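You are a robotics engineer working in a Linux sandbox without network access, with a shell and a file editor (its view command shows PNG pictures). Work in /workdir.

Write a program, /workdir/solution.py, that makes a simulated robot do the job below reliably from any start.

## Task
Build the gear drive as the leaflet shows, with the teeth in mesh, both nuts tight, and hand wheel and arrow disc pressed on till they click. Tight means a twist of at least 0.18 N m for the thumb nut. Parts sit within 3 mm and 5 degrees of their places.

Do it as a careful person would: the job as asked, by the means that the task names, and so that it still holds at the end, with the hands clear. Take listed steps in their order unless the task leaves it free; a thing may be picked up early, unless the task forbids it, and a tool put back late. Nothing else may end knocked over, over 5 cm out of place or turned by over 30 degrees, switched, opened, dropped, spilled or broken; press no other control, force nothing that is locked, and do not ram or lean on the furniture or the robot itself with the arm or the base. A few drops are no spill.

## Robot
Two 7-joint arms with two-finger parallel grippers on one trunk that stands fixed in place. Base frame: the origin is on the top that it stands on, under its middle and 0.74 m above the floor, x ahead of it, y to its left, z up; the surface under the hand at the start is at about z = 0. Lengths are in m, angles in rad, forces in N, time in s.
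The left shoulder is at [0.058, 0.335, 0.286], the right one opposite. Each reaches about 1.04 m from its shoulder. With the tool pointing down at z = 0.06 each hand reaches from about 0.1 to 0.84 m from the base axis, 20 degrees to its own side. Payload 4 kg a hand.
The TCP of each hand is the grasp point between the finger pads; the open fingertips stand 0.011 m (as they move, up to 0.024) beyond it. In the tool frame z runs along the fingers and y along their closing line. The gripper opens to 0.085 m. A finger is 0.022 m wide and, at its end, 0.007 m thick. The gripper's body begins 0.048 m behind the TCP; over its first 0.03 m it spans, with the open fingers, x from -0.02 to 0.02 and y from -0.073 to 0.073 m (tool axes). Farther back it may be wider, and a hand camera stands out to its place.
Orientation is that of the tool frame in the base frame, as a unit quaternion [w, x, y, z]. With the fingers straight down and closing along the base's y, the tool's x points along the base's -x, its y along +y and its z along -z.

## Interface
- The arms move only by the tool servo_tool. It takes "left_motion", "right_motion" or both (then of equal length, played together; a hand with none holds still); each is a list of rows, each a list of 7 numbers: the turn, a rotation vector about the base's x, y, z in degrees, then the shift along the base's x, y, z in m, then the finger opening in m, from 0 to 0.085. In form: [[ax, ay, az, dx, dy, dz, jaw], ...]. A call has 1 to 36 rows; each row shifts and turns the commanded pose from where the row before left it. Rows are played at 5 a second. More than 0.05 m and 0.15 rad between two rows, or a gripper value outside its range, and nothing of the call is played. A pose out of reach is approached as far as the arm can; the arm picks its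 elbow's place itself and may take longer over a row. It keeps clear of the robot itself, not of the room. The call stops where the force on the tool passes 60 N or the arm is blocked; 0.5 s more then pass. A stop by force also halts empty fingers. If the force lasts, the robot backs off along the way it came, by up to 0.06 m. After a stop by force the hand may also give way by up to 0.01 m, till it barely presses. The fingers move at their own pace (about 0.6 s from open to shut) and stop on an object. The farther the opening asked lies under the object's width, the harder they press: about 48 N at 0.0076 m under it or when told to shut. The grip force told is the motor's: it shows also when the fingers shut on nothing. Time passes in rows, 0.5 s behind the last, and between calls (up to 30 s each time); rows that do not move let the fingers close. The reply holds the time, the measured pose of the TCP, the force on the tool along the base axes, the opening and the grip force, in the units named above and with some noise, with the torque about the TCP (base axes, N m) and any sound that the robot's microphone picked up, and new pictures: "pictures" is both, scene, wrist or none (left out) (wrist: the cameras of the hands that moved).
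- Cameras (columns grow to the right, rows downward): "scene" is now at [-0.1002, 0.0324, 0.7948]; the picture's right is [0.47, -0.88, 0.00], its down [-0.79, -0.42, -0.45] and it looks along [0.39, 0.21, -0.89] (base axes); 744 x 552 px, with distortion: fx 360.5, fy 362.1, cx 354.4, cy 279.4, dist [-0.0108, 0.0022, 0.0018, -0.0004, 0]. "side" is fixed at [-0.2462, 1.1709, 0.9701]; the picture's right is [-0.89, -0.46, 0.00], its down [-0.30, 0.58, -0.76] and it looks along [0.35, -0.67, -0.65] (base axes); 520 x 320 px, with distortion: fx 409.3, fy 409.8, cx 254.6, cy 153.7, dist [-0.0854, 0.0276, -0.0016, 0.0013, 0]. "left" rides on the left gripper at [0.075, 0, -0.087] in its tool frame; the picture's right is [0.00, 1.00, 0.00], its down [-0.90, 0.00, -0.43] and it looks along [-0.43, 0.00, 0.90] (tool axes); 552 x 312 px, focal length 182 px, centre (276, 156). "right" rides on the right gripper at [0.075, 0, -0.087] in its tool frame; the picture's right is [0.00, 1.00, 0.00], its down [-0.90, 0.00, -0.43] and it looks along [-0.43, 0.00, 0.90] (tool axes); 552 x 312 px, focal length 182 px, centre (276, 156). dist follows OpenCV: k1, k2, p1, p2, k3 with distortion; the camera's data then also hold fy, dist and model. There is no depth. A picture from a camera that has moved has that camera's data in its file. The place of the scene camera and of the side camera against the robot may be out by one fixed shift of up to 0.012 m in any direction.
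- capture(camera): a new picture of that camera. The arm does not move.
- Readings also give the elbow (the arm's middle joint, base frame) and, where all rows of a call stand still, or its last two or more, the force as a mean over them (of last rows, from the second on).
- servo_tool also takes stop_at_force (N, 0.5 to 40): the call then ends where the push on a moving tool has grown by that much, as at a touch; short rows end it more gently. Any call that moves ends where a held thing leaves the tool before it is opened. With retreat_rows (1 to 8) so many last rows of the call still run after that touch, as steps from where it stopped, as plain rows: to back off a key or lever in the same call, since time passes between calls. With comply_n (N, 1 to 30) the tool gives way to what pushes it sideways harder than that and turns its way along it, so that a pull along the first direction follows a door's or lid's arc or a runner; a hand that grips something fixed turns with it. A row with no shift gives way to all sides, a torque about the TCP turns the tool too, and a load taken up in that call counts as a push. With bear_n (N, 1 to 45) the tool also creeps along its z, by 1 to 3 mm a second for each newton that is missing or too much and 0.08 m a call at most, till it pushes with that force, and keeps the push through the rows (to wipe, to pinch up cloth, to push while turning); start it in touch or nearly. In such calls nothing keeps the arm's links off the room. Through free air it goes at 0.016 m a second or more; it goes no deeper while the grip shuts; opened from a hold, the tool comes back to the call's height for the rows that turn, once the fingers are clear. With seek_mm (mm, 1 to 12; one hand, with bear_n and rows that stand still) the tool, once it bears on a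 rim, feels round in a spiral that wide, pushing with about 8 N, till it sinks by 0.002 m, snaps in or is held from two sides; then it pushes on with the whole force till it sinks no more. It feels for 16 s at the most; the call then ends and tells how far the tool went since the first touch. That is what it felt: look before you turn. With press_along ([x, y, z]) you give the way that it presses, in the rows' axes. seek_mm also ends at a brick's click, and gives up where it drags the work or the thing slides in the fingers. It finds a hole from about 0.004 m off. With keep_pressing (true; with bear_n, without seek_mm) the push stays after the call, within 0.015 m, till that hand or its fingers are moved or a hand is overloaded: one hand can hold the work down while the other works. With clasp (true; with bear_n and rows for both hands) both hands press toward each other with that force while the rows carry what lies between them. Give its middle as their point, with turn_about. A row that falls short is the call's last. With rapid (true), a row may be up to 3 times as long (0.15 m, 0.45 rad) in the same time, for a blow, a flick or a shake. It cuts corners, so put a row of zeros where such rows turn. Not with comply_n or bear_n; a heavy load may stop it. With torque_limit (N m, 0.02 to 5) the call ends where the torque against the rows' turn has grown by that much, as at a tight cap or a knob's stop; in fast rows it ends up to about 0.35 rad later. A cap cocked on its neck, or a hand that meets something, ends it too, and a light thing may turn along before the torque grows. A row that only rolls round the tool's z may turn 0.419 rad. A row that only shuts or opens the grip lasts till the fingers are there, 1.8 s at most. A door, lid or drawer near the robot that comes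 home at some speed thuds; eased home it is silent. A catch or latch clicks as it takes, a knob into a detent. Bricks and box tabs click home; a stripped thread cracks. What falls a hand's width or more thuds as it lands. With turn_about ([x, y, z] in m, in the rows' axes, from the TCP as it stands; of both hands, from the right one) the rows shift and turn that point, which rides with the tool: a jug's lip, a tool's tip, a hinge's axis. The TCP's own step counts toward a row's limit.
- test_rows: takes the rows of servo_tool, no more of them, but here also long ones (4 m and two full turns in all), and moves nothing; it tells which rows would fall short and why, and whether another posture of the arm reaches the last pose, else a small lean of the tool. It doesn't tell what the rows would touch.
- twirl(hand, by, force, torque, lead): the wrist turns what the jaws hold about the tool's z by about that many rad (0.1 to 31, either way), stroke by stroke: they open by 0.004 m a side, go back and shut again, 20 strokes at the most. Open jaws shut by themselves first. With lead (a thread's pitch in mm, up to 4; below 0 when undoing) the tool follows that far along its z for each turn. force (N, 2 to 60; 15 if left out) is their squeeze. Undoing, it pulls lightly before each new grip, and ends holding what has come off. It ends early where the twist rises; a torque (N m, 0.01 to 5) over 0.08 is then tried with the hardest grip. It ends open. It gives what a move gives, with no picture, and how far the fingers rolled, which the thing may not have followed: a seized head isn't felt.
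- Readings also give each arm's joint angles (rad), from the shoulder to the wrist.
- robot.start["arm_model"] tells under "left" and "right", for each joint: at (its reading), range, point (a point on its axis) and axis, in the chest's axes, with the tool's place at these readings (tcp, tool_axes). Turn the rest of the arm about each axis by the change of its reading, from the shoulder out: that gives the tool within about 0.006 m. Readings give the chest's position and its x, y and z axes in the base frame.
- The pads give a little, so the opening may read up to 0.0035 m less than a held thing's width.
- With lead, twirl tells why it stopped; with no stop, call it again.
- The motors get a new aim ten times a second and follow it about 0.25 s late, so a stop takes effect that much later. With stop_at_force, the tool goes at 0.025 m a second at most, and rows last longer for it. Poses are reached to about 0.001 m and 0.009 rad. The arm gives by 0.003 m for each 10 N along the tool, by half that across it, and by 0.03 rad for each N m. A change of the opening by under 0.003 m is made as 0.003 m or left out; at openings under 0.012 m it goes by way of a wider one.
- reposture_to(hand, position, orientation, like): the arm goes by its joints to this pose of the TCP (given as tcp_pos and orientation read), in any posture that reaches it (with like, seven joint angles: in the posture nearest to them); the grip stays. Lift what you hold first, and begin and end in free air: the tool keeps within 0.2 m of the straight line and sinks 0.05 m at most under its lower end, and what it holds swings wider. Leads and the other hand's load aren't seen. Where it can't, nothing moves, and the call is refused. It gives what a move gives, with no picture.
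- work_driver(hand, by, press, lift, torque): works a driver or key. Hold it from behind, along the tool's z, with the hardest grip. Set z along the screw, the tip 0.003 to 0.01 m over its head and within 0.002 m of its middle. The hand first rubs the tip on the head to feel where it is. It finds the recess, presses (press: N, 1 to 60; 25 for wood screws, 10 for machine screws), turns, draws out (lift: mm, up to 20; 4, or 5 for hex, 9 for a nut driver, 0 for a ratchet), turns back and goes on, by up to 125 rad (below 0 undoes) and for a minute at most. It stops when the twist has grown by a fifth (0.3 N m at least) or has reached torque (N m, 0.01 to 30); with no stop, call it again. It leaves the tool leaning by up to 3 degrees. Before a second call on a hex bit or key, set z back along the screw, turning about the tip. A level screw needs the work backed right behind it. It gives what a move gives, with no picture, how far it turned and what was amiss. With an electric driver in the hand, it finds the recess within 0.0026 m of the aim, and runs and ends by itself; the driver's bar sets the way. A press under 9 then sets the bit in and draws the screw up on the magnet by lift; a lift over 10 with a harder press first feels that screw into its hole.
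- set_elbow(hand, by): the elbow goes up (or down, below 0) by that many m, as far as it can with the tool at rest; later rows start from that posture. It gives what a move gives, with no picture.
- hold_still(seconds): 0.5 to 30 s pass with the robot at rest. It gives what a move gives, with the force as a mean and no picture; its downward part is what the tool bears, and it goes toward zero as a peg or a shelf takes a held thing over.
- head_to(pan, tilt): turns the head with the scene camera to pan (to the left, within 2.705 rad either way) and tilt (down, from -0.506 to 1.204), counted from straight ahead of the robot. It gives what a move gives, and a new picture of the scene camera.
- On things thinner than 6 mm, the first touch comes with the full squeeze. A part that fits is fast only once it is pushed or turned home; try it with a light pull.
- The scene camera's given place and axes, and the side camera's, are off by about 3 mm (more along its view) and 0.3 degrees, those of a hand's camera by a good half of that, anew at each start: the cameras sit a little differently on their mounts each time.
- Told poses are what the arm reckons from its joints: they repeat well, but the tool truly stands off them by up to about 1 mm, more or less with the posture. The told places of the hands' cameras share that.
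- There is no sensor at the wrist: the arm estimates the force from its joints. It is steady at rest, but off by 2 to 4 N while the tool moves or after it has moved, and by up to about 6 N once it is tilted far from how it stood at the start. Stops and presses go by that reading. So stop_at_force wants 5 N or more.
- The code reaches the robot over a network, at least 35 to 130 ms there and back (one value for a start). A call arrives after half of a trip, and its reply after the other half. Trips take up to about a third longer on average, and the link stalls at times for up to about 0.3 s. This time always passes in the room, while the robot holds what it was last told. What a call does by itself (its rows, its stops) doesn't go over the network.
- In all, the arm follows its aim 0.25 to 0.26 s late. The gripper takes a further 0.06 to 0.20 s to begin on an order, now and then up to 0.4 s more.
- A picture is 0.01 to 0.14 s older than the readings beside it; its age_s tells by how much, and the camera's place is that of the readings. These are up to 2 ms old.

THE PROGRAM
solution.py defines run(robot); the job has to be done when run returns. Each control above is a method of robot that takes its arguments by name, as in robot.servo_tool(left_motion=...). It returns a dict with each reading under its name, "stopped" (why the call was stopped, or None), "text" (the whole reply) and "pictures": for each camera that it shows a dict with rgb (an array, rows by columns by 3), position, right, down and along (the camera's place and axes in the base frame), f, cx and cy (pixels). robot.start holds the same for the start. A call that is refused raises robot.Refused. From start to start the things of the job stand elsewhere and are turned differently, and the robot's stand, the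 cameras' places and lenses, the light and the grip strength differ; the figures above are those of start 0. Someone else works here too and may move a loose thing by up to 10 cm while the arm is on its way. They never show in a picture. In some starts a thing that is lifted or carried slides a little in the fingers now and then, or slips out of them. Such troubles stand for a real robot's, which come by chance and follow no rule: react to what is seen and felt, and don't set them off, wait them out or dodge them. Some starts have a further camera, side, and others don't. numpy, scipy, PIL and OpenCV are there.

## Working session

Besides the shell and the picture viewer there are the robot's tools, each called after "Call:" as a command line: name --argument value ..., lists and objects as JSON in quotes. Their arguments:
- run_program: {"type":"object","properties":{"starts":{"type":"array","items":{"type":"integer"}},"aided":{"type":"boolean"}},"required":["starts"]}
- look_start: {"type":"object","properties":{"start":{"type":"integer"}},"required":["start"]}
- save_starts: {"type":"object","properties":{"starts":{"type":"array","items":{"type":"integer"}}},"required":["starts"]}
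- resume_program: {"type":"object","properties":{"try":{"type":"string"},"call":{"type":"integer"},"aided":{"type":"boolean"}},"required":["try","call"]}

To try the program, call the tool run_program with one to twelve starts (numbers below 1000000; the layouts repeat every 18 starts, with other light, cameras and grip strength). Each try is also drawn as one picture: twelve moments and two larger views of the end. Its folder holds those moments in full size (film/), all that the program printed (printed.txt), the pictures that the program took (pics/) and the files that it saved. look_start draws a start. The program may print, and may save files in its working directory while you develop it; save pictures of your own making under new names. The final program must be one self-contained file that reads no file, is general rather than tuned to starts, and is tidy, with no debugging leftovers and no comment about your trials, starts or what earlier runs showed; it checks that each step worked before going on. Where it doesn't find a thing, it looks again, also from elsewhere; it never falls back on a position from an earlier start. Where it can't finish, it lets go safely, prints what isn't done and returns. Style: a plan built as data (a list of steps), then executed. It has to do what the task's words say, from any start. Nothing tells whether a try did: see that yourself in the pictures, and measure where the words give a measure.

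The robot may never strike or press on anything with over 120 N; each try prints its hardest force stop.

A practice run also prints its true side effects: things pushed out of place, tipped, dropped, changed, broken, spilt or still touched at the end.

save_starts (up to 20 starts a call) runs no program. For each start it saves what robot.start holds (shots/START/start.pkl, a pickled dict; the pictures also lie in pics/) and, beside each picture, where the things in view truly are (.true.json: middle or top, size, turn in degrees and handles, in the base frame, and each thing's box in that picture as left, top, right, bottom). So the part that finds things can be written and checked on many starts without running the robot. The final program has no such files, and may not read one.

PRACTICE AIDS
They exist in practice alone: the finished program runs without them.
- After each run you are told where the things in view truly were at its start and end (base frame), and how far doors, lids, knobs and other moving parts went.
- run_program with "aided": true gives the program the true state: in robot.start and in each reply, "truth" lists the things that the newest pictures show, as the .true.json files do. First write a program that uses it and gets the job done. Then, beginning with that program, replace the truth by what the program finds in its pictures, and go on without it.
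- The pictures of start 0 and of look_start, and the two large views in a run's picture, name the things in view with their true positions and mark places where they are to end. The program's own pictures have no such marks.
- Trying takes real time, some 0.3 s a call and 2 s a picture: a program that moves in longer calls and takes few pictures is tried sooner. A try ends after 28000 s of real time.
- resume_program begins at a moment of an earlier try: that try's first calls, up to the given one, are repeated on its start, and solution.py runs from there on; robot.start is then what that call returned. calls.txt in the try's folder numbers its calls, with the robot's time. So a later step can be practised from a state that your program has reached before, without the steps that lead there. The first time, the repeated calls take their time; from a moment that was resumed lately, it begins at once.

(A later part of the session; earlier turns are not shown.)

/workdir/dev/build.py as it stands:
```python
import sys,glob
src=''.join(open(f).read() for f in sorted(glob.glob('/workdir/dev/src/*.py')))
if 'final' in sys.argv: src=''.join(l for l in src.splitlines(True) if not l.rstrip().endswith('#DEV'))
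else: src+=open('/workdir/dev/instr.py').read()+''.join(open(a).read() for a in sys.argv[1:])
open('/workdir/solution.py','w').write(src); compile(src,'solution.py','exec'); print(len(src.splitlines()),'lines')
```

```bash
cd /workdir && cat dev/src/35_arm.py dev/instr.py
```

```text
# ---------------------------------------------------------------- the hand

DOWN = np.diag([-1.0, 1.0, -1.0, 1.0])
OPEN = 0.085
TRAVEL = 0.135          # height of the TCP on its way from place to place
YAWS = np.arange(0, TURN, 18 * DEG)

# Balls (x, y, z, radius) round the hand and the wrist, in the tool's frame.
HAND = np.array([(0.08, 0, -0.104, 0.02), (-0.036, 0, -0.105, 0.022), (0, 0, -0.09, 0.04),
                 (0, 0, -0.15, 0.047), (0, 0, -0.21, 0.047), (0, 0, -0.31, 0.055),
                 (0.055, 0.03, -0.15, 0.018), (0.055, -0.03, -0.15, 0.018),
                 (0, 0.045, -0.04, 0.028), (0, -0.045, -0.04, 0.028),
                 (0, 0.022, 0.008, 0.016), (0, -0.022, 0.008, 0.016)])
# Rods (end, end, radius) round the trunk and the arms' columns.
STAND = [((0, 0, 0), (0, 0, 0.05), 0.05), ((-0.08, 0, 0.1), (0.052, 0, 0.1), 0.033),
         ((0, 0, 0.11), (-0.12, 0, 0.78), 0.025),
         ((0.06, 0.33, 0), (0.06, 0.33, 0.29), 0.05), ((0.06, -0.33, 0), (0.06, -0.33, 0.29), 0.05)]


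def tool_frame(poses):
    x, y, z, yaw, tilt = np.moveaxis(np.asarray(poses, float), -1, 0)
    return frame(x, y, z, yaw, -tilt) @ DOWN


def pose_of(tool):
    return np.r_[tool[:3, 3], np.arctan2(-tool[0, 1], tool[1, 1]), np.arctan2(-tool[2, 0], -tool[2, 2])]


def poses_that_put(points, targets, yaws, tilts):
    """The tool poses that bring points of the tool's frame to the targets."""
    poses = np.stack(np.broadcast_arrays(0.0, 0.0, 0.0, yaws, tilts), -1)
    poses[:, :3] = targets - (tool_frame(poses)[:, :3, :3] @ np.asarray(points)[..., None])[..., 0]
    return poses


def fingertip(width):
    """How far the fingertips stand beyond the TCP at an opening."""
    return np.sqrt(0.0571 ** 2 - (width / 2 - 0.0049) ** 2) - 0.0327


def gripper_blocks(width):
    """The corners of the pads, the links and the palm, in the tool's frame."""
    tip, y = fingertip(width) / MM, width / 2 / MM
    pad = [(11, y + 1, tip), (11, y + 8, tip), (11, y + 1, tip - 38), (11, y + 16, tip - 30)]
    link = [(13.5, y + 6, tip - 38), (8, y + 29, tip - 36), (19.5, y + 3, tip - 46), (19.5, 8, -80), (8, 75, -75)]
    palm = [(14, 0, -48), (14, 40, -48), (40, 0, -80), (40, 40, -80)]
    return [np.vstack([np.multiply(block, (front, side, 1)) for front in (-1, 1)]) * MM
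            for block in (pad, link, palm) for side in (-1, 1)]


def crowding(poses, points, shut, opened):
    """How much the gripper, at any opening between the two, is hemmed in by the points.

    It is 0 with room to spare, 1 at a touch and up to 9 where they are well in its way.
    """
    room = np.ones(len(poses))
    for index, tool in enumerate(tool_frame(poses) if len(points) else []):
        x, y, z = carry(np.linalg.inv(tool), points).T
        back = (fingertip(shut) - z) / MM
        deep = np.where((x > 0) & (back > 100), 100, np.interp(back, [30, 45, 80, 100], [11, 20, 20, 55]))
        wide = opened / 2 + np.interp(back, [0, 12, 30, 36, 50], [7.5, 9, 16, 30, 73 - opened / 2 / MM]) * MM
        inner = np.where(back < 60, shut / 2 - np.abs(y), -1)
        room[index] = np.max([np.abs(x) - deep * MM, np.abs(y) - wide, inner, -2.5 * back * MM], 0).min()
    return np.clip(1 - room / (4 * MM), 0, 3) ** 2


def ways_to_take(part, place):
    """Tool poses that have the part between the pads, their tilt against it, and their cost."""
    yaws, slides = ([0, np.pi], np.arange(-45, 46, 15)) if part is BAR else (YAWS, [0, -3, 3, -6, 6])
    yaw, tilt, slide, rise = combinations(yaw_of(place) + yaws, np.arange(-60, 46, 15) * DEG, slides, [0, 0.5, 1])
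    axis = place[:3, 2]
    ahead, aside = axis[0] * np.cos(yaw) + axis[1] * np.sin(yaw), axis[1] * np.cos(yaw) - axis[0] * np.sin(yaw)
    edge = np.clip(tilt / (30 * DEG), -1, 1) * 7 + slide
    corner = (11 - edge * np.sign(tilt)) * np.sin(np.abs(tilt)) * MM
    height = np.interp(rise, [0, 1], part.tips) + corner
    poses = poses_that_put(np.c_[edge * MM, 0 * edge, 0 * edge + fingertip(part.width)],
                           place[:3, 3] + np.outer(height, axis), yaw, tilt + np.arctan2(-ahead, axis[2]))
    cost = np.abs(tilt) / (30 * DEG) + (slide / max(slides)) ** 2 + 0.5 * rise + np.abs(aside) / (8 * DEG)
    sound = (tilt == 0) | ((np.abs(edge) <= 7) & (height < part.prisms[0].high - 3 * MM) & (part is not BAR))
    return poses[sound], tilt[sound], cost[sound]


# ---------------------------------------------------------------- the arms

class Arm:
    """One arm: what it can reach, how it moves and what its camera sees."""

    UPPER, FORE, WRIST = 0.4208, 0.3143, 0.3095

    def __init__(self, robot, name, side):
        self.robot, self.name, self.side = robot, name, side
        self.shoulder = np.array([0.06, 0.33 * side, 0.286])
        self.reading, self.sounds = robot.start, ""
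        self.aim, self.jaw = self.tool, OPEN
        self.mount = within(self.tool, camera_frame(robot.start["pictures"][name]))
        self.correction = np.eye(4)     # from the camera's told place to its true one
        self.bed = None                 # the bed's frame as this arm has measured it
        self.load, self.grip = None, None     # the part in the fingers, and its frame in the tool's

    @property
    def tool(self):
        tool = frame(*self.reading[self.name + "_tcp_pos"])
        tool[:3, :3] = Rotation.from_quat(np.roll(self.reading[self.name + "_orientation"], -1)).as_matrix()
        return tool

    @property
    def width(self):
        return self.reading[self.name + "_width"]

    @property
    def twist(self):
        return self.reading[self.name + "_wrist_torque"][2]

    @property
    def foot(self):
        """The height of the load's foot."""
        return (self.tool @ self.grip)[2, 3]

    def heard_click(self):
        return "snap" in self.sounds or "click" in self.sounds

    def poses_to_stand(self, points, spins):
        """The tool poses that have the load upright at the points, turned by the spins."""
        tilt = np.arctan2(-self.grip[0, 2], -self.grip[2, 2])
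        turned = yaw_of(tool_frame([0, 0, 0, 0, tilt]) @ self.grip)
        return poses_that_put(self.grip[:3, 3], points, np.asarray(spins) - turned, tilt)

    def balls(self):
        """Balls round the hand and what it holds, in the tool's frame."""
        if self.load is not BAR:
            return HAND
        along = carry(self.grip, np.outer(np.linspace(-0.11, 0.11, 11), [1, 0, 0]))
        return np.vstack([HAND, np.c_[along, np.full(len(along), 0.014)]])

    def reaches(self, poses, spare=1.0):
        """Which of the poses lie within the joints' ranges and clear of the robot itself."""
        tools = tool_frame(poses)
        wrist = tools[:, :3, 3] - self.WRIST * tools[:, :3, 2] - self.shoulder
        span, azimuth = length(wrist), np.arctan2(wrist[:, 1], wrist[:, 0])
        upper, fore = self.UPPER, self.FORE
        lift = (np.arccos(wrist[:, 2] / span)
                - np.arccos(np.clip((upper ** 2 - fore ** 2 + span ** 2) / (2 * upper * span), -1, 1)))
        bend = np.arccos(np.clip((span ** 2 - upper ** 2 - fore ** 2) / (2 * upper * fore), -1, 1))
        forearm = frame(yaw=azimuth, pitch=lift + bend)
        hand = within(forearm, tools)
        swing, flex = np.arctan2(hand[:, 1, 2], hand[:, 0, 2]), np.arccos(hand[:, 2, 2].clip(-1, 1))
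        roll = np.arctan2(-hand[:, 2, 1], hand[:, 2, 0])
        able = ((span > 0.255 + 0.01 * spare) & (span < 0.725 - 0.008 * spare) & (flex > 0.08)
                & (flex < 2.0 - 0.1 * spare) & (np.abs(swing) < 2.0) & (np.abs(roll) < 3.0 - 0.2 * spare))
        balls = self.balls()
        arm = (wrist + self.shoulder)[:, None] - forearm[:, None, :3, 2] * np.c_[[0.1, 0.2, 0.3]]
        centres, radii = np.concatenate([carry(tools, balls[:, :3]), arm], 1), np.r_[balls[:, 3], [0.055] * 3]
        other_arm = (self.shoulder * [1, -1, 1], self.shoulder * [1, -1, 2.5], 0.075)
        for start, end, radius in [*STAND, other_arm]:
            rod = np.subtract(end, start)
            nearest = start + np.clip((centres - start) @ rod / (rod @ rod), 0, 1)[..., None] * rod
            able &= (length(centres - nearest) - radii).min(1) > radius + (5 + 5 * spare) * MM
        return able

    def rows(self, frames):
        path = np.array([self.aim, *frames])
        turns = Rotation.from_matrix(path[1:, :3, :3] @ np.swapaxes(path[:-1, :3, :3], 1, 2))
        rows = np.c_[turns.as_rotvec() / DEG, np.diff(path[:, :3, 3], axis=0), np.full(len(frames), self.jaw)]
        return {self.name + "_motion": rows.tolist()}

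    def can_follow(self, frames):
        """Asks the robot whether it could lead the tool through the frames."""
        few = np.unique(np.linspace(0, len(frames) - 1, 36).round().astype(int))
        text = self.robot.test_rows(**self.rows(frames[few]))["text"]
        if "every row is in reach" not in text: log("   test_rows:", pose_of(frames[-1]), text[:300])  #DEV
        return "every row is in reach" in text

    def play(self, frames, **options):
        """Leads the tool through the frames, one a row. Returns why it stopped early, if it did."""
        for first in range(0, len(frames), 36):
            chunk = frames[first:first + 36]
            self.reading = self.robot.servo_tool(**self.rows(chunk), **options)
            self.sounds += str(self.reading.get("heard") or "")
            self.aim = chunk[-1]
            trace(self, chunk, options)  #DEV
            if self.reading["stopped"] or "bear_n" in options:
                self.aim = self.tool
                return self.reading["stopped"]
        return None

    def line(self, goal, stride=0.04):
        count = max(1, int(np.ceil((apart(self.aim, goal) / [stride, 0.14]).max())))
        return between(self.aim, goal, np.arange(1, count + 1) / count)

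    def glide(self, frames):
        """Moves through free air and comes to rest."""
        stopped = self.play([*frames, frames[-1]])
        if stopped:
            raise Setback(f"the {self.name} arm was stopped on its way ({stopped})")
        off = (apart(self.aim, self.tool) / [1.5 * MM, 1 * DEG]).max()
        self.aim = between(self.aim, self.tool, [1 if off > 1 else 0.4])[0]
        if off > 8:
            raise Setback(f"the {self.name} arm fell short of its aim")

    def lower(self, by, force):
        """Goes down gently. Tells whether it met something before the end."""
        return bool(self.play(self.line(frame(z=-by) @ self.aim, 4 * MM), stop_at_force=force))

    def rise(self, to=TRAVEL):
        if self.aim[2, 3] < to - 5 * MM:
            self.glide(self.line(frame(z=to - self.aim[2, 3]) @ self.aim, 0.025))

    def set_jaw(self, opening):
        self.jaw = float(np.clip(opening, 0, OPEN))
        self.play([self.aim])

    def let_go(self):
        part, self.load = self.load, None
        self.set_jaw(part.width + 10 * MM)

    def routes(self, goal):
        """Ways to a pose, as lists of poses: straight across first, then higher and by detours."""
        start = pose_of(self.aim)
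        turn = wrap(goal[3] - start[3])
        detours = sorted(itertools.product([0.2, 0.28, 0.36], np.arange(-0.6, 0.61, 0.1)),
                         key=lambda xy: length(xy - start[:2]) + length(xy - goal[:2]))
        for via, height, turn in itertools.product([None, *detours[:12]], [TRAVEL, 0.2, 0.28],
                                                   [turn, turn - np.copysign(TURN, turn)]):
            end = np.r_[goal[:3], start[3] + turn, goal[4]]
            up, over = (np.r_[pose[:2], max(pose[2], height), pose[3:]] for pose in (start, end))
            middle = [] if via is None else [np.r_[via, (up[2:] + over[2:]) / 2]]
            corners, route = [up, *middle, over, end], [start]
            for corner in corners:
                gap = corner - route[-1]
                rows = max(length(gap[:3]) / 0.04, length(gap[3:]) / 0.135)
                if rows > 0.2 or corner is end:
                    route.extend(np.linspace(route[-1], corner, int(rows) + 2)[1:])
            yield np.array(route[1:])

    def travel(self, goal, is_clear, onward=()):
        """Goes to a pose, if there is a way there and on through the onward frames."""
        sound = (route for route in self.routes(goal)
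                 if self.reaches(route[min(2, len(route) - 1):], 0).all() and is_clear(self, route))
        for route in itertools.islice(sound, 4):
            if self.can_follow(np.array([*tool_frame(route), *onward])):
                self.glide([*self.line(tool_frame(route[0])), *tool_frame(route[1:])])
                return True
        log("   no route", self.name, pose_of(self.aim), goal)  #DEV
        return False

    def look(self):
        """A picture from this hand, with the gripper masked, and the tool's frame as it was taken."""
        picture = self.robot.capture(camera=self.name)["pictures"][self.name]
        view = View(picture, self.correction)
        view.tool = camera_frame(picture) @ np.linalg.inv(self.mount)
        mask = np.zeros(view.hidden.shape, np.uint8)
        for block in gripper_blocks(self.width):
            cv2.fillConvexPoly(mask, cv2.convexHull(np.int32(view.project(carry(view.tool, block)).round())), 1)
        view.hidden = mask > 0
        keep(self, picture, view)  #DEV
        return view




# ---- DEV instrumentation
import pickle, traceback, time
np.set_printoptions(precision=1, suppress=True, linewidth=200)
_S = dict(t=0, truth=[], n=0, call=0, trace=[])
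def log(*a): print(f"[{_S['t']:5.0f} c{_S['call']} p{_S['n']}]", *a, flush=True)
def trace(arm, chunk, options):
    d = within(chunk[-1], arm.tool)
    _S['trace'].append((_S['call'], _S['t'], arm.name, len(chunk), options, pose_of(chunk[-1]), pose_of(arm.tool), arm.reading[arm.name + '_joint angles'], arm.reading['stopped'], arm.reading[arm.name + '_force']))
    if arm.reading.get('heard'): log('   heard', arm.reading['heard'])
    if 'out of reach' in arm.reading['text']: log('   !!', arm.reading['text'][:200])
def keep(arm, picture, view):
    pickle.dump(dict(pic=picture, arm=arm.name, corr=arm.correction, tool=view.tool, width=arm.width, truth=_S['truth'], bed=arm.bed, load=arm.load and arm.load.name, grip=arm.grip,
                     who=[f.name for f in traceback.extract_stack()[-6:-2]]), open(f"v{_S['n']:03d}.pkl", 'wb'))
def compare(part, place):
    T = [t for t in _S['truth'] if part.name in t['name']]
    if T:
        c = carry(place, [0, 0, part.height / 2]); t = min(T, key=lambda t: length(c - t['centre']))
        log('   vs truth', (c - t['centre']) / MM, f"spin {wrap(yaw_of(place) - t['yaw'] * DEG, part.symmetry or (TURN if part is BED else 1e-9)) / DEG:.1f} lean {lean_of(place) / DEG:.0f}/{t['tilt']} foot {t['foot_top_z'][0]}")
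class _Robot:
    def __init__(s, r): s.r = r; s.start = r.start; s.Refused = r.Refused
    def __getattr__(s, k):
        def f(**kw):
            d = getattr(s.r, k)(**kw); _S['call'] += 1
            _S['t'] = d.get('time_s', _S['t'])
            if k == 'capture':
                _S['n'] += 1; _S['truth'] = d.get('truth', [])
                if kw['camera'] in ('scene', 'side'): pickle.dump(dict(pic=d['pictures'][kw['camera']], arm=None, truth=_S['truth'], who=['scene']), open(f"v{_S['n']:03d}.pkl", 'wb'))
            return d
        return f
_run = run
def run(robot):
    t0 = time.time(); c0 = time.process_time()
    try: _run(_Robot(robot))
    finally:
        pickle.dump(_S['trace'], open('trace.pkl', 'wb')); log(f'real {time.time() - t0:.0f} s, cpu {time.process_time() - c0:.0f} s')
```

```bash
cd /workdir && cat dev/src/40_job.py
```

```text
# ---------------------------------------------------------------- the job

class Table:
    """What the pictures have shown of the top: where it is bare, and where tall things may stand."""

    def __init__(self):
        self.patch = Patch((0.3, 0), 0.9, 5 * MM)
        self.bare = self.low = np.zeros(self.patch.xy.shape[:2], bool)
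        self.heights = np.zeros(self.low.shape)

    def add(self, view):
        patch = self.patch
        wood, low, seen = (view.flatten(view.shows(*colours), patch, 0) > 0.5
                           for colours in (["wood"], ["wood", "tray"], view.colours))
        seen &= length(patch.xy - view.eye[:2]) < 1.5 * view.eye[2]
        self.bare = np.where(seen, wood, self.bare)
        self.low = self.low | patch.grow(patch.grow(low & seen, -0.01), 0.01)
        self.heights = np.minimum(1.6 * patch.distance(self.low), 0.26)
        self.heights[self.heights < 0.09] = -1

    def intrusion(self, arm, poses):
        """How deep the hand would be in whatever hides the top, at each pose."""
        balls = arm.balls()
        centres = carry(tool_frame(poses), balls[:, :3])
        return (self.patch.read(self.heights, centres) - centres[..., 2] + 1.9 * balls[:, 3]).max(1).clip(0)

    def is_clear(self, arm, route):
        depths = self.intrusion(arm, route)
        return depths.max() <= max(depths[0], depths[-1]) + 5 * MM


class Job:
    """Carries out the steps, and keeps track of what lies where."""

    def __init__(self, robot):
        self.robot, self.table = robot, Table()
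        self.arms = [Arm(robot, "left", 1), Arm(robot, "right", -1)]
        self.out = list(self.arms)      # the arms that are not parked
        self.overview = []              # wide views of the table
        self.visited = []               # (part, point): where the overview no longer holds
        self.bed = None
        self.built = {}                 # mounting step: its part's frame in the bed's
        self.begin_step()

    def begin_step(self):
        self.last_seen = None                           # where the step's part was last
        self.bumps = np.zeros((0, 3))                   # where the fingers met something unseen
        self.tries = dict.fromkeys(self.arms, 0)

    def do(self, step):
        """Tries a step till it works. Tells whether it did."""
        self.begin_step()
        for _ in range(ATTEMPTS):
            try:
                log("==", step)  #DEV
                self.free_hands(step)
                getattr(self, step.action)(step)
                return True
            except (Setback, self.robot.Refused) as why:
                print(f"{step}: {why}")
        return False

    def free_hands(self, step):
        for arm in self.out:
            arm.rise()
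            if arm.load and arm.width > arm.load.width - 4 * MM:
                self.set_aside(arm, step)
            arm.load = None

    def finish(self, step):
        """Puts down what is still held and takes the hands away."""
        for action in (lambda: self.free_hands(step), self.park):
            try:
                action()
            except (Setback, self.robot.Refused) as why:
                print(f"clearing the hands: {why}")

    # ------------------------------------------------------------ getting about

    def park(self, but=None):
        for arm in [arm for arm in self.out if arm is not but]:
            azimuth = arm.side * np.array([65, 50, 80]) * DEG
            spots = np.c_[0.34 * np.cos(azimuth), 0.34 * np.sin(azimuth), [0.025] * 3] + arm.shoulder
            arm.jaw = arm.jaw if arm.load else OPEN
            poses = poses_that_put([0, 0, 0], spots, azimuth + np.pi, 0)
            if not any(arm.travel(pose, self.table.is_clear) for pose in poses):
                raise Setback(f"the {arm.name} arm finds no way aside")
            self.out.remove(arm)

    def approach(self, arm, stops, costs, ends=None):
        """Takes the arm to the best of the stops from which it can go on to the end. Returns its index."""
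        self.park(but=arm)
        ends = stops if ends is None else ends
        costs = (costs + 0.15 * np.abs(wrap(stops[:, 3] - pose_of(arm.aim)[3]))
                 + self.table.intrusion(arm, ends) / 0.01)
        left = arm.reaches(stops) & arm.reaches(ends)
        for _ in range(8):
            if not left.any():
                break
            best = np.flatnonzero(left)[costs[left].argmin()]
            self.out = [arm]
            if arm.travel(stops[best], self.table.is_clear, [tool_frame(ends[best])]):
                log("   at", arm.name, stops[best, :3] / MM, stops[best, 3:] / DEG, f"cost {costs[best]:.2f}")  #DEV
                return best
            left &= length(stops[:, 3:] - stops[best, 3:]) > 10 * DEG
        raise OutOfReach(f"the {arm.name} arm cannot get there")

    def look_at(self, arm, point, distance=0.225, slant=0.0, yaw=None):
        """A picture of a point from above, or from about `slant` off the vertical."""
        yaws, tilts, ray = combinations((yaw or 0) + YAWS, np.array([0, -25, -45, 20]) * DEG,
                                        np.array([2, 11, 20, 27]) * DEG)
        ahead = arm.mount[:3, 3] + distance * np.c_[-np.sin(ray), 0 * ray, np.cos(ray)]
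        poses = poses_that_put(ahead, point, yaws, tilts)
        poses[:, 2] = np.maximum(poses[:, 2], TRAVEL - 0.015)
        costs = np.abs(ray + tilts - slant) / (15 * DEG) + np.abs(tilts) / (25 * DEG)
        self.approach(arm, poses, costs + (0 if yaw is None else 2 * np.abs(wrap(yaws - yaw))))
        view = arm.look()
        if not arm.load:
            self.table.add(view)
        return view

    # ------------------------------------------------------------ finding things

    def survey(self):
        self.park()
        scene = View(self.robot.capture(camera="scene")["pictures"]["scene"])
        self.overview, self.visited = [*(arm.look() for arm in self.arms), scene], []
        for view in self.overview:
            self.table.add(view)

    def wider_looks(self):
        """Batches of views: those at hand, then new ones, then each hand's from all over the table."""
        yield self.overview
        self.survey()
        yield self.overview
        for arm, (x, y) in itertools.product(self.arms, [(0.15, 0.55), (0.4, 0.5), (0.38, 0.15), (0.15, 0.15)]):
            try:
                view = self.look_at(arm, [x, arm.side * y, 0], distance=0.36)
            except OutOfReach:
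                continue
            self.overview.append(view)
            yield [view]

    def leads(self, part):
        """Places where the part may lie, the likeliest first."""
        if self.last_seen is not None:
            place, self.last_seen = self.last_seen, None
            yield place
        for views in self.wider_looks():
            hits = [hit for view in views for hit in self.sightings(view, part, *view.field())]
            log("   hits", [(round(s, 2), *np.int32(p[:2, 3] / MM).tolist()) for s, p in hits])  #DEV
            fresh = (place for _, place in sorted(hits, key=lambda hit: -hit[0])
                     if not any(kind is part and length(xy - place[:2, 3]) < 0.03 for kind, xy in self.visited))
            yield from itertools.islice(fresh, 3)

    def sightings(self, view, part, centre, reach):
        """(likeness, frame) for what looks like the loose part, and more so than like another."""
        taken = view.covered([] if part is BED else self.assembly(self.bed) + [(PINS, self.bed)])
        rivals = [other for other in (TALL, NUT, DISC) if other is not part and other.colour == part.colour]
        for likeness, place in scan(view, part, centre, reach):
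            best_rival = max([hit[0] for other in rivals for hit in spot(view, other, place[:2, 3], 0.012)], default=0)
            if likeness > best_rival - 0.1 and view.read(taken, carry(place, [[[0, 0, 5 * MM]]])) < 0.5:
                yield likeness - 0.3 * (likeness < best_rival), place

    def assembly(self, bed):
        return [(step.part, bed @ place) for step, place in self.built.items()]

    def assembly_points(self):
        things = [(BED, self.bed), *self.assembly(self.bed)]
        return np.vstack([carry(place, part.rims[part.rims[:, 6] < 0, :3][::2]) for part, place in things])

    def find_bed(self, arm):
        """Finds the bed and which way round it lies."""
        for lead in itertools.chain([] if self.bed is None else [self.bed], self.leads(BED)):
            view = self.look_at(arm, lead[:3, 3], slant=11 * DEG, yaw=yaw_of(lead) + np.pi / 2)
            self.visited.append((BED, lead[:2, 3]))
            for _, place in scan(view, BED, lead[:2, 3], 0.13):
                ways = [fit(BED, [view], place @ frame(yaw=turn), UPRIGHT, reaches=(6, 4, 3, 2, 1.5))
                        for turn in (0, np.pi)]
                place, share = max(ways, key=lambda way: label_contrast(view, way[0]))
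                log("   bed", place[:3, 3] / MM, yaw_of(place) / DEG, share, [label_contrast(view, way[0]) for way in ways])  #DEV
                if share > 0.25 and label_contrast(view, place) > 0.3:
                    return place, view
        raise Setback("the bed is nowhere to be seen")

    def calibrate(self, arm):
        """Looks at the bed from several sides, and works out both its place and the camera's."""
        if arm.bed is not None:
            return
        arm.correction, arm.jaw = np.eye(4), OPEN
        self.bed, first = self.find_bed(arm)
        bed, heading = self.bed @ frame(z=-self.bed[2, 3]), pose_of(first.tool)[3]
        views = [first] + [self.look_at(arm, carry(bed, [x, 0, 0]), 0.22, 20 * DEG, heading + turn)
                           for x, turn in ((-0.06, 0), (0.06, 0), (0.06, np.pi), (-0.06, np.pi))]

        def as_seen(values):
            moved = bed @ frame(values[6], values[7], 0, values[8])
            return [view.camera @ within(view.camera @ nudge(values), moved) for view in views]

        freedom = [2 * MM] * 3 + [0.05 * DEG] * 3 + [5 * MM, 5 * MM, 0.1]
        values, share = align(BED, views, as_seen, freedom, self.assembly(bed), (6, 5, 4, 3, 2, 1.5, 1.5))
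        log("   calibrated", arm.name, values[:3] / MM, values[3:6] / DEG, f"share {share:.2f}")  #DEV
        if share < 0.35:
            raise Setback("the views of the bed disagree")
        arm.correction = nudge(values)
        self.bed = arm.bed = bed @ frame(values[6], values[7], 0, values[8])
        compare(BED, self.bed)  #DEV

    def check_bed(self, arm, view):
        """Makes sure that the bed still lies where it was measured."""
        others = self.assembly(arm.bed) + ([(arm.load, view.tool @ arm.grip)] if arm.load else [])
        place, share = fit(BED, [view], arm.bed, (MM, MM, 0, 0, 0, 0.01), others, (2, 1.5))
        log("   bed check", within(arm.bed, place)[:2, 3] / MM, f"{yaw_of(within(arm.bed, place)) / DEG:.2f} share {share:.2f}")  #DEV
        if share < 0.25 or apart(place, arm.bed)[0] > 2 * MM:
            for each in self.arms:
                each.bed = None
            raise Setback("the bed has moved")

    def find(self, step):
        """Finds the step's part. Returns the arm that looks down on it, its view and the part's frame."""
        part = step.part
        for place in self.leads(part):
            for _ in range(3):
                arm, lead = self.arm_to_fetch(step, place), place[:3, 3]
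                self.calibrate(arm)
                arm.jaw = OPEN
                view = self.look_at(arm, lead, yaw=yaw_of(place) + np.pi / 2 if part is BAR else None)
                self.visited.append((part, lead[:2]))
                hits = sorted(self.sightings(view, part, lead, 0.13), key=lambda hit: length(hit[1][:3, 3] - lead))
                fits = (fit_any_spin(part, [view], place, LEVEL) for likeness, place in hits if likeness > 0.4)
                place = next((place for place, share in fits if share > 0.3), None)
                log("   near", [(round(s, 2), *np.int32(p[:2, 3] / MM).tolist()) for s, p in hits], place is not None)  #DEV
                if place is None:
                    break
                if length(place[:2, 3] - lead[:2]) < 0.03:
                    self.visited.append((part, place[:2, 3]))
                    self.last_seen = place
                    return arm, view, place
        raise Setback(f"the {part.name} is nowhere to be seen")

    # ------------------------------------------------------------ fetching and carrying

    def serves(self, arm, step):
        """Whether the arm can work at the step's place with its fingers straight down."""
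        yaws, heights = combinations(yaw_of(self.bed) + np.array([0, np.pi]), [step.z + 25, step.entry + 45])
        points = carry(self.bed, np.c_[0 * heights + step.x, 0 * heights, heights] * MM)
        return arm.reaches(poses_that_put([0, 0, 0], points, yaws, 0)).reshape(2, 2).all(1).any()

    def arm_to_fetch(self, step, place):
        poses, _, costs = ways_to_take(step.part, place)

        def bother(arm):
            best = np.sort(np.where(arm.reaches(poses), costs, 20))[:len(costs) // 30 + 1]
            return best.mean() + 3 * (not self.serves(arm, step)) + 0.3 * (arm not in self.out) + 0.4 * self.tries[arm]

        return min(self.arms, key=bother)

    def take(self, arm, part, view, place):
        """Takes up a part that the view shows from above."""
        self.tries[arm] += 1
        things, specks, level = surroundings(view, part, place)
        things, views = np.vstack([things, self.bumps, self.assembly_points()]), [view]
        arm.jaw = opened = part.width + 14 * MM
        for _ in range(2):
            planned = place = resting_place(part, views, place, level)
            poses, _, costs = ways_to_take(part, place)
            able = arm.reaches(poses)
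            poses, costs = poses[able], costs[able]
            costs += 2 * crowding(poses, things, part.width, opened) + 0.2 * crowding(poses, specks, part.width, opened)
            stops = poses_that_put([0, 0, 0.035], poses[:, :3], poses[:, 3], poses[:, 4])
            pose = poses[self.approach(arm, stops, costs, poses)]
            views.append(arm.look())
            again, share = fit(part, views[-1:], place, LEVEL)
            log("   again", within(place, again)[:2, 3] / MM, f"share {share:.2f}")  #DEV
            if share < 0.25 or apart(again, place)[0] > 6 * MM:
                raise Setback(f"the {part.name} is not where it was")
            place = resting_place(part, views, place, level)
            if lean_of(within(planned, place)) < 6 * DEG:
                break
        compare(part, place)  #DEV
        middle = [0, 0, part.tips.mean()]
        goal = frame(*(carry(place, middle) - carry(planned, middle))) @ tool_frame(pose)
        for force in (7, 9):
            if not arm.play(arm.line(goal, 5 * MM), stop_at_force=force) or apart(arm.tool, goal)[0] < 2 * MM:
                break
        else:
            tips = combinations([-0.011, 0, 0.011], np.array([-1, 1]) * (opened / 2 + 3 * MM), [fingertip(opened)])
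            self.bumps = np.vstack([self.bumps, carry(arm.tool, tips.T)])
            raise Setback(f"the fingers met something beside the {part.name}")
        arm.set_jaw(part.width - 10 * MM)
        if abs(arm.width - part.width) > 2.5 * MM:
            arm.set_jaw(opened)
            raise Setback(f"the fingers did not close on the {part.name}")
        view = arm.look()
        grip = within(view.tool, place)
        grip[1, 3] = 0
        held, share = fit(part, [view], view.tool @ grip, IN_HAND, reaches=(3, 2, 1.5))
        arm.load, arm.grip, arm.sounds = part, within(view.tool, held), ""
        log("   grip", grip[:3, 3] / MM, arm.grip[:3, 3] / MM, f"w {arm.width} share {share:.2f}")  #DEV
        self.carry_on(arm, arm.rise)

    def carry_on(self, arm, move):
        """Makes a move with a load, and notes where to look for it should it have been lost."""
        try:
            return move()
        finally:
            self.last_seen = frame(*arm.tool[:2, 3], 0, yaw_of(arm.tool @ arm.grip))

    def check_grip(self, arm, view):
        """Makes sure that the load still sits in the fingers as it was taken."""
        part, expected = arm.load, view.tool @ arm.grip
        held, share = fit(part, [view], expected, IN_HAND, reaches=(3, 2, 1.5))
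        log("   grip check", (within(view.tool, held) - arm.grip)[:3, 3] / MM, f"{apart(held, expected)[1] / DEG:.1f} w {arm.width} share {share:.2f}")  #DEV
        compare(part, held)  #DEV
        if abs(arm.width - part.width) > 2.5 * MM or share < 0.2 or apart(held, expected)[0] > 1.2 * MM:
            raise Setback(f"the {part.name} has slipped in the fingers")
        arm.grip = within(view.tool, between(expected, held, [0.5])[0])

    def set_aside(self, arm, step):
        """Stands the load on a bare spot, from where an arm can take it straight to its place."""
        patch, part = self.table.patch, arm.load
        room = patch.distance(~self.table.bare)
        spots = patch.xy[::5, ::5][(room[::5, ::5] > 0.04) & (length(patch.xy[::5, ::5] - self.bed[:2, 3]) < 0.4)]
        index, spins = combinations(range(len(spots)), YAWS).reshape(2, -1)
        points = np.c_[spots[index.astype(int)], 0 * spins]
        ends = arm.poses_to_stand(points, spins)
        straight = poses_that_put([0, 0, 0.025], points, spins, 0)
        handy = np.max([each.reaches(straight).reshape(-1, len(YAWS)).mean(1) * (1 if self.serves(each, step) else 0.5)
                        for each in self.arms], 0)
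        margin = patch.read(room, carry(tool_frame(ends) @ arm.grip, part.rims[::5, :3])).min(1)
        costs = (10 * (1 - handy[index.astype(int)]) + 20 * (margin < 0.025) - 30 * np.minimum(margin, 0.06)
                 + 2 * length(points - self.bed[:3, 3]) + length(points - arm.aim[:3, 3]))
        stops = ends + [0, 0, 0.035, 0, 0]
        for _ in range(4):
            point = points[self.carry_on(arm, lambda: self.approach(arm, stops, costs, ends))]
            view, near = arm.look(), Patch(point, part.width / 2 + 0.015, MM)
            foreign = ~view.shows("wood") & ~view.covered([(part, view.tool @ arm.grip)])
            if not near.grow(view.flatten(foreign, near, 0) > 0.5, -5 * MM).any():
                break
            costs += 50 * (length(points - point) < 0.08)
        for force in (6, 8):
            arm.lower(arm.foot + 4 * MM, force)
            if arm.foot < 8 * MM:
                break
        self.last_seen = frame(*point, yaw_of(arm.tool @ arm.grip))
        arm.let_go()
        arm.rise()

    # ------------------------------------------------------------ the steps

    def mount(self, step):
        """Fetches a part and slides it onto its shaft, peg or stud."""
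        if self.bed is None:
            self.bed = next(self.leads(BED), None)
            if self.bed is None:
                raise Setback("the bed is nowhere to be seen")
        for _ in range(3):
            arm, view, place = self.find(step)
            self.take(arm, step.part, view, place)
            try:
                self.carry_on(arm, lambda: self.slide_on(arm, step))
            except OutOfReach:
                self.set_aside(arm, step)
                continue
            place = within(arm.bed, arm.tool @ arm.grip)
            arm.let_go()
            self.built[step] = self.inspect(arm, step, yaw_of(place))
            return
        raise Setback(f"no arm can bring the {step.part.name} to its place")

    def spins(self, step):
        """The turns against the bed at which a part may go on."""
        if step.meshes:
            driver = next(place for done, place in self.built.items() if done.part is step.meshes)
            return -yaw_of(driver) * SMALL / LARGE + np.arange(LARGE) * TURN / LARGE
        return np.arange(0, TURN - 0.01, step.part.symmetry if step.part.symmetry >= np.pi else 6 * DEG)

    def slide_on(self, arm, step):
        """Brings the load over its place and lowers it all the way."""
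        part, spins = step.part, yaw_of(arm.bed) + self.spins(step)
        above = carry(arm.bed, np.array([step.x, 0, step.entry + 6]) * MM)
        stops = arm.poses_to_stand(above, spins)
        ends = stops - [0, 0, above[2] - step.z * MM, 0, 0]
        costs = 3 * crowding(ends, self.assembly_points(), part.width, part.width + 10 * MM)
        roomy = costs < 5
        costs += np.abs(np.sin(stops[:, 3] - yaw_of(arm.bed)))
        spin = spins[roomy][self.approach(arm, stops[roomy], costs[roomy], ends[roomy])]
        for dx, dy in [(0, 0), (1.5, 0), (-1.5, 0), (0, 1.5), (0, -1.5)]:
            view = arm.look()
            self.check_grip(arm, view)
            self.check_bed(arm, view)
            pose = arm.poses_to_stand(above, [spin])[0]
            pose[:3] += carry(frame(yaw=pose[3]), [dx * MM, dy * MM, 0])
            arm.glide(arm.line(tool_frame(pose)))
            for turn in (0, 4, -8, 12, 0) if step.meshes else (0, 0):
                arm.lower(arm.foot - (step.z - 3) * MM, 7)
                log("   lowered", f"gap {arm.foot / MM - step.z:.1f}", within(arm.bed, arm.tool @ arm.grip)[:2, 3] / MM - [step.x, 0])  #DEV
                if arm.foot < (step.z + 2.2) * MM:
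                    return
                if turn and arm.foot < (step.entry - 2) * MM:
                    held = arm.aim @ arm.grip
                    arm.play(arm.line(held @ frame(z=2 * MM, yaw=turn * DEG) @ np.linalg.inv(arm.grip)))
            arm.glide(arm.line(frame(z=above[2] - arm.foot) @ arm.aim, 0.02))
        raise Setback(f"the {part.name} does not go down")

    def inspect(self, arm, step, spin):
        """Looks whether the part sits at its place. Returns its frame in the bed's."""
        arm.rise()
        view, seat = arm.look(), frame(step.x * MM, 0, step.z * MM, spin)
        place, share = fit(step.part, [view], arm.bed @ seat, SEATED, reaches=(3, 2, 1.5))
        place = within(arm.bed, place)
        log("   inspect", (place - seat)[:3, 3] / MM, f"{wrap(yaw_of(place) - spin) / DEG:.1f} share {share:.2f}")  #DEV
        compare(step.part, arm.bed @ place)  #DEV
        if share < 0.2 or apart(place, seat)[0] > 4 * MM:
            raise Setback(f"the {step.part.name} does not sit right")
        return frame(step.x * MM, 0, step.z * MM, yaw_of(place))

    def free_yaws(self, arm, point):
        """The longest run of yaws, in rising order, through which the upright tool can turn at a point."""
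        yaws = np.arange(0, 2 * TURN, 6 * DEG)
        able = arm.reaches(poses_that_put([0, 0, 0], point, yaws, 0))
        runs = [run[able[run]] for run in np.split(np.arange(len(yaws)), np.flatnonzero(~able))]
        return yaws[max(runs, key=len)][:54]

    def tighten(self, step):
        """Runs a nut down its stud, stroke by stroke, and pulls it tight."""
        part, opened = step.part, step.part.width + 10 * MM
        seated = [step.x * MM, 0, (step.z + 3) * MM + fingertip(part.width)]
        arm = max(self.arms, key=lambda arm: len(self.free_yaws(arm, carry(self.bed, seated)))
                  * (1 + 0.2 * (arm in self.out)) * 0.7 ** self.tries[arm])
        self.tries[arm] += 1
        self.calibrate(arm)
        point = carry(arm.bed, seated)
        yaws = self.free_yaws(arm, point)
        height = 6 * MM
        ends = poses_that_put([0, 0, height], point, yaws, 0)
        arm.jaw = opened
        first = self.approach(arm, ends + [0, 0, 0.03, 0, 0], -5 * yaws, ends)
        self.check_bed(arm, arm.look())
        if arm.lower(0.03, 9):
            raise Setback("the fingers met something beside the nut")

        def stroke(start, end, sink):
            shares = np.linspace(0, 1, int(abs(end - start) / 0.38) + 2)[1:]
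            return tool_frame(poses_that_put(np.outer(height - sink * shares, [0, 0, 1]), point,
                                             start + (end - start) * shares, 0))

        start = yaws[first]
        end = next((yaw for yaw in yaws[:first:3] if arm.can_follow(stroke(start, yaw, 0))), start)
        if start - end < 20 * DEG:
            raise OutOfReach(f"the {arm.name} arm has no room to turn the nut")
        for count in range(int(8 * TURN / (start - end)) + 1):
            arm.set_jaw(part.width - 6 * MM)
            if abs(arm.width - part.width) > 3 * MM:
                break
            sink = min(height, PITCH * (start - end) / TURN)
            tight = arm.play(stroke(start, end, sink), torque_limit=0.2) and self.pull_tight(arm)
            log("   stroke", count, f"{(start - end) / DEG:.0f} w {arm.width} twist {arm.twist}", arm.reading[arm.name + "_force"], tight)  #DEV
            height -= sink
            arm.set_jaw(opened)
            if tight:
                self.inspect(arm, step, 0)
                return
            arm.play(stroke(start - (start + 0.1 - pose_of(arm.aim)[3]) % TURN + 0.1, start, 0))
        arm.set_jaw(opened)
        raise Setback("the nut does not come tight")

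    def pull_tight(self, arm):
        """Turns on by small steps with the hardest grip. Tells whether the nut stands the twist."""
        arm.set_jaw(0)
        twists = []
        for _ in range(8):
            arm.play([arm.aim @ frame(yaw=1.5 * DEG)])
            twists.append(arm.twist)
            if len(twists) > 2 and np.mean(twists[-3:]) > TIGHT:
                break
        log("   twists", twists)  #DEV
        return np.mean(twists[-3:]) > 0.75 * TIGHT

    def press(self, step):
        """Presses a part down with the fingertips till it clicks."""
        arm = max(self.arms, key=lambda arm: 3 * self.serves(arm, step) + (arm in self.out) - 0.6 * self.tries[arm])
        self.tries[arm] += 1
        self.calibrate(arm)
        arm.jaw = step.part.width - 24 * MM
        yaws = yaw_of(arm.bed) + np.array([0, 180, 15, 195, -15, 165]) * DEG
        top = carry(arm.bed, [step.x * MM, 0, step.z * MM + step.part.prisms[0].high])
        ends = poses_that_put([0, 0, fingertip(arm.jaw)], top, yaws, 0)
        self.approach(arm, ends + [0, 0, 0.008, 0, 0], np.arange(6) // 2, ends)
        for force in (25, 40):
            arm.lower(0.025, force)
            log("   pressed", force, f"{(arm.tool[2, 3] - ends[0, 2]) / MM:.1f}", arm.reading[arm.name + "_force"], arm.sounds)  #DEV
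            if arm.heard_click():
                break
        else:
            arm.play([arm.aim] * 10, bear_n=45)
        clicked = arm.heard_click()
        self.inspect(arm, step, 0)
        if not clicked:
            raise Setback(f"the {step.part.name} did not click")


def run(robot):
    job, steps = Job(robot), list(PLAN)
    while steps and job.do(steps[0]):
        steps.pop(0)
    job.finish((steps or PLAN)[0])
    print("Not done: " + "; ".join(map(str, steps)) if steps else "The gear drive is built.")
```

```bash
cd /workdir && python dev/build.py && python -c "import solution" && python -m pyflakes solution.py 2>&1 | head
```

```text
1355 lines
python3.13: No module named pyflakes
```

Call:
run_program --starts '[11]' --aided true

```text
start 11: the program ran to its end; ended at 815 s after 562 calls; force stops 0; side effects: none; picture: runs/009_start11/film.png
truly, at the start (base frame, m): gear drive bed middle [0.271, 0.047, 0.031], turned 0.0 degrees; red pinion middle [0.415, 0.38, 0.03], turned -90.0 degrees; yellow double gear middle [0.33, 0.3, 0.015], turned -90.0 degrees; green double gear middle [0.325, 0.382, 0.015], turned -90.0 degrees; blue gear middle [0.415, 0.302, 0.02], turned -90.0 degrees; short spacer middle [0.232, 0.316, 0.01], turned -9.0 degrees; short spacer middle [0.172, 0.38, 0.005], turned -118.0 degrees; tall spacer middle [0.111, 0.271, 0.01], turned -83.0 degrees; bridge bar middle [0.345, -0.246, 0.016], turned 0.0 degrees; thumb nut middle [0.131, -0.152, 0.008], turned -109.0 degrees; thumb nut middle [0.085, -0.207, 0.008], turned -52.0 degrees; orange hand wheel middle [0.425, -0.155, 0.02], turned -90.0 degrees; black arrow disc middle [0.302, -0.151, 0.011], turned -82.0 degrees; gear drive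 leaflet middle [0.595, 0.08, 0.133], turned -90.0 degrees; gear tray middle [0.33, 0.34, 0.006], turned -90.0 degrees; teal t-shirt middle [0.292, 0.638, 0.044], its own corners (two of the hem, then the upper outer ends) [[0.198, 0.63, 0.003], [0.302, 0.656, 0.002], [0.211, 0.509, 0.012], [0.223, 0.697, 0.001]], the middle of its top edge [0.402, 0.606, 0.005], 12% lying open
truly, at the end (base frame, m): gear drive bed middle [0.271, 0.047, 0.031], turned -1.0 degrees; red pinion middle [0.211, 0.047, 0.037], turned -175.0 degrees; yellow double gear middle [0.252, 0.047, 0.022], turned -41.0 degrees; green double gear middle [0.292, 0.046, 0.032], turned -156.0 degrees; blue gear middle [0.331, 0.046, 0.047], turned -51.0 degrees; short spacer middle [0.252, 0.047, 0.036], turned -28.0 degrees; short spacer middle [0.292, 0.047, 0.017], turned -82.0 degrees; tall spacer middle [0.331, 0.045, 0.022], turned -53.0 degrees; bridge bar middle [0.271, 0.047, 0.046], turned 0.0 degrees; thumb nut middle [0.161, 0.048, 0.056], turned -123.0 degrees; thumb nut middle [0.381, 0.045, 0.056], turned -13.0 degrees; orange hand wheel middle [0.211, 0.047, 0.067], turned 0.0 degrees; black arrow disc middle [0.331, 0.046, 0.058], turned 0.0 degrees; teal t-shirt middle [0.292, 0.638, 0.044], its own corners (two of the hem, then the upper outer ends) [[0.198, 0.63, 0.003], [0.302, 0.656, 0.002], [0.211, 0.509, 0.012], [0.223, 0.697, 0.001]], the middle of its top edge [0.402, 0.606, 0.005], 12% lying open; gear tray middle [0.33, 0.34, 0.006], turned -90.0 degrees
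 w 0.0481 share 0.49
[  757 c522 p113]    at right [211.9  47.7  89.8] [ 1.2 -0.4] cost 0.26
[  757 c523 p114]    grip check [-0.4  0.1 -0. ] 0.4 w 0.0481 share 0.53
[  757 c523 p114]    vs truth [-0.   0.3  0. ] spin -0.0 lean 0/0 foot 0.067
[  757 c523 p114]    bed check [0.  0.2] -0.35 share 0.50
[  760 c525 p114]    lowered gap -0.1 [-0.1 -0.2]
[  762 c528 p115]    inspect [-0.   0.  -0.7] 0.5 share 0.62
[  762 c528 p115]    vs truth [ 0.5  0.4 -0.4] spin 0.1 lean 0/0 foot 0.053
[  762 c528 p115] == press the hand wheel at -60 mm
[  764 c530 p115]    at right [211.5  47.4  96. ] [-0.5  0. ] cost 0.01
[  766 c531 p115]    heard snap
[  766 c531 p115]    pressed 25 -0.2 [-0.8, 0.1, 1.0] snap
[  767 c533 p116]    inspect [ 0.   0.  -0.6] 1.6 share 0.58
[  767 c533 p116]    vs truth [ 0.5  0.4 -0.6] spin 1.1 lean 0/0 foot 0.052
[  767 c533 p116] == mount the arrow disc at +60 mm
[  767 c533 p116]    hits [(0.31, 436, -645), (0.3, 434, -647), (0.3, 112, -644), (0.86, 318, -154)]
[  771 c535 p116]    at right [ 385.7 -154.9  140.2] [0. 0.] cost 0.13
[  771 c536 p117]    near [(0.86, 301, -150)] True
[  771 c536 p117]    resting level 0.005 flat 0.67 free 0.71 lean 11.4 [-1.8 -0.4 -1.6]
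[  773 c538 p117]    at right [ 302.3 -150.4   64.1] [7. 0.] cost 0.02
[  773 c539 p118]    again [ 0.5 -0.7] share 0.47
[  773 c539 p118]    resting level 0.005 flat 0.52 free 0.60 lean 6.0 [-0.6 -0.6 -0. ]
[  773 c539 p118]    vs truth [0.2 0.4 0. ] spin -0.5 lean 0/0 foot 0.005
[  777 c542 p119]    grip [ 0.5  0.  23.9] [ 0.8 -0.1 23.9] w 0.042 share 0.42
[  788 c546 p119]    at right [331.4  47.1  90.9] [87.8 -0. ] cost 2.25
[  788 c547 p120]    grip check [-0.1 -0.5 -0. ] 0.4 w 0.042 share 0.34
[  788 c547 p120]    vs truth [ 1.3 -0.2 -0.5] spin -0.6 lean 1/0 foot 0.067
[  788 c547 p120]    bed check [0.5 0.8] -0.20 share 0.40
[  791 c549 p120]    lowered gap -0.4 [0.3 0.1]
[  793 c552 p121]    inspect [ 0.   0.  -0.6] 1.4 share 0.44
[  793 c552 p121]    vs truth [ 0.5  0.4 -0.3] spin 0.9 lean 0/0 foot 0.053
[  793 c552 p121] == press the arrow disc at +60 mm
[  802 c555 p121]    at right [331.5  46.4  96.3] [-0.5  0. ] cost 0.23
[  804 c556 p121]    pressed 25 0.8 [0.3, 0.4, 2.1] 
[  806 c557 p121]    heard snap
[  806 c557 p121]    pressed 40 -0.2 [-0.5, 0.1, 2.0] snap
[  807 c559 p122]    inspect [ 0.  -0.  -0.7] -3.8 share 0.39
[  807 c559 p122]    vs truth [ 0.5  0.3 -0.7] spin -4.3 lean 0/0 foot 0.052
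The gear drive is built.
[  815 c561 p122] real 1234 s, cpu 67 s
```

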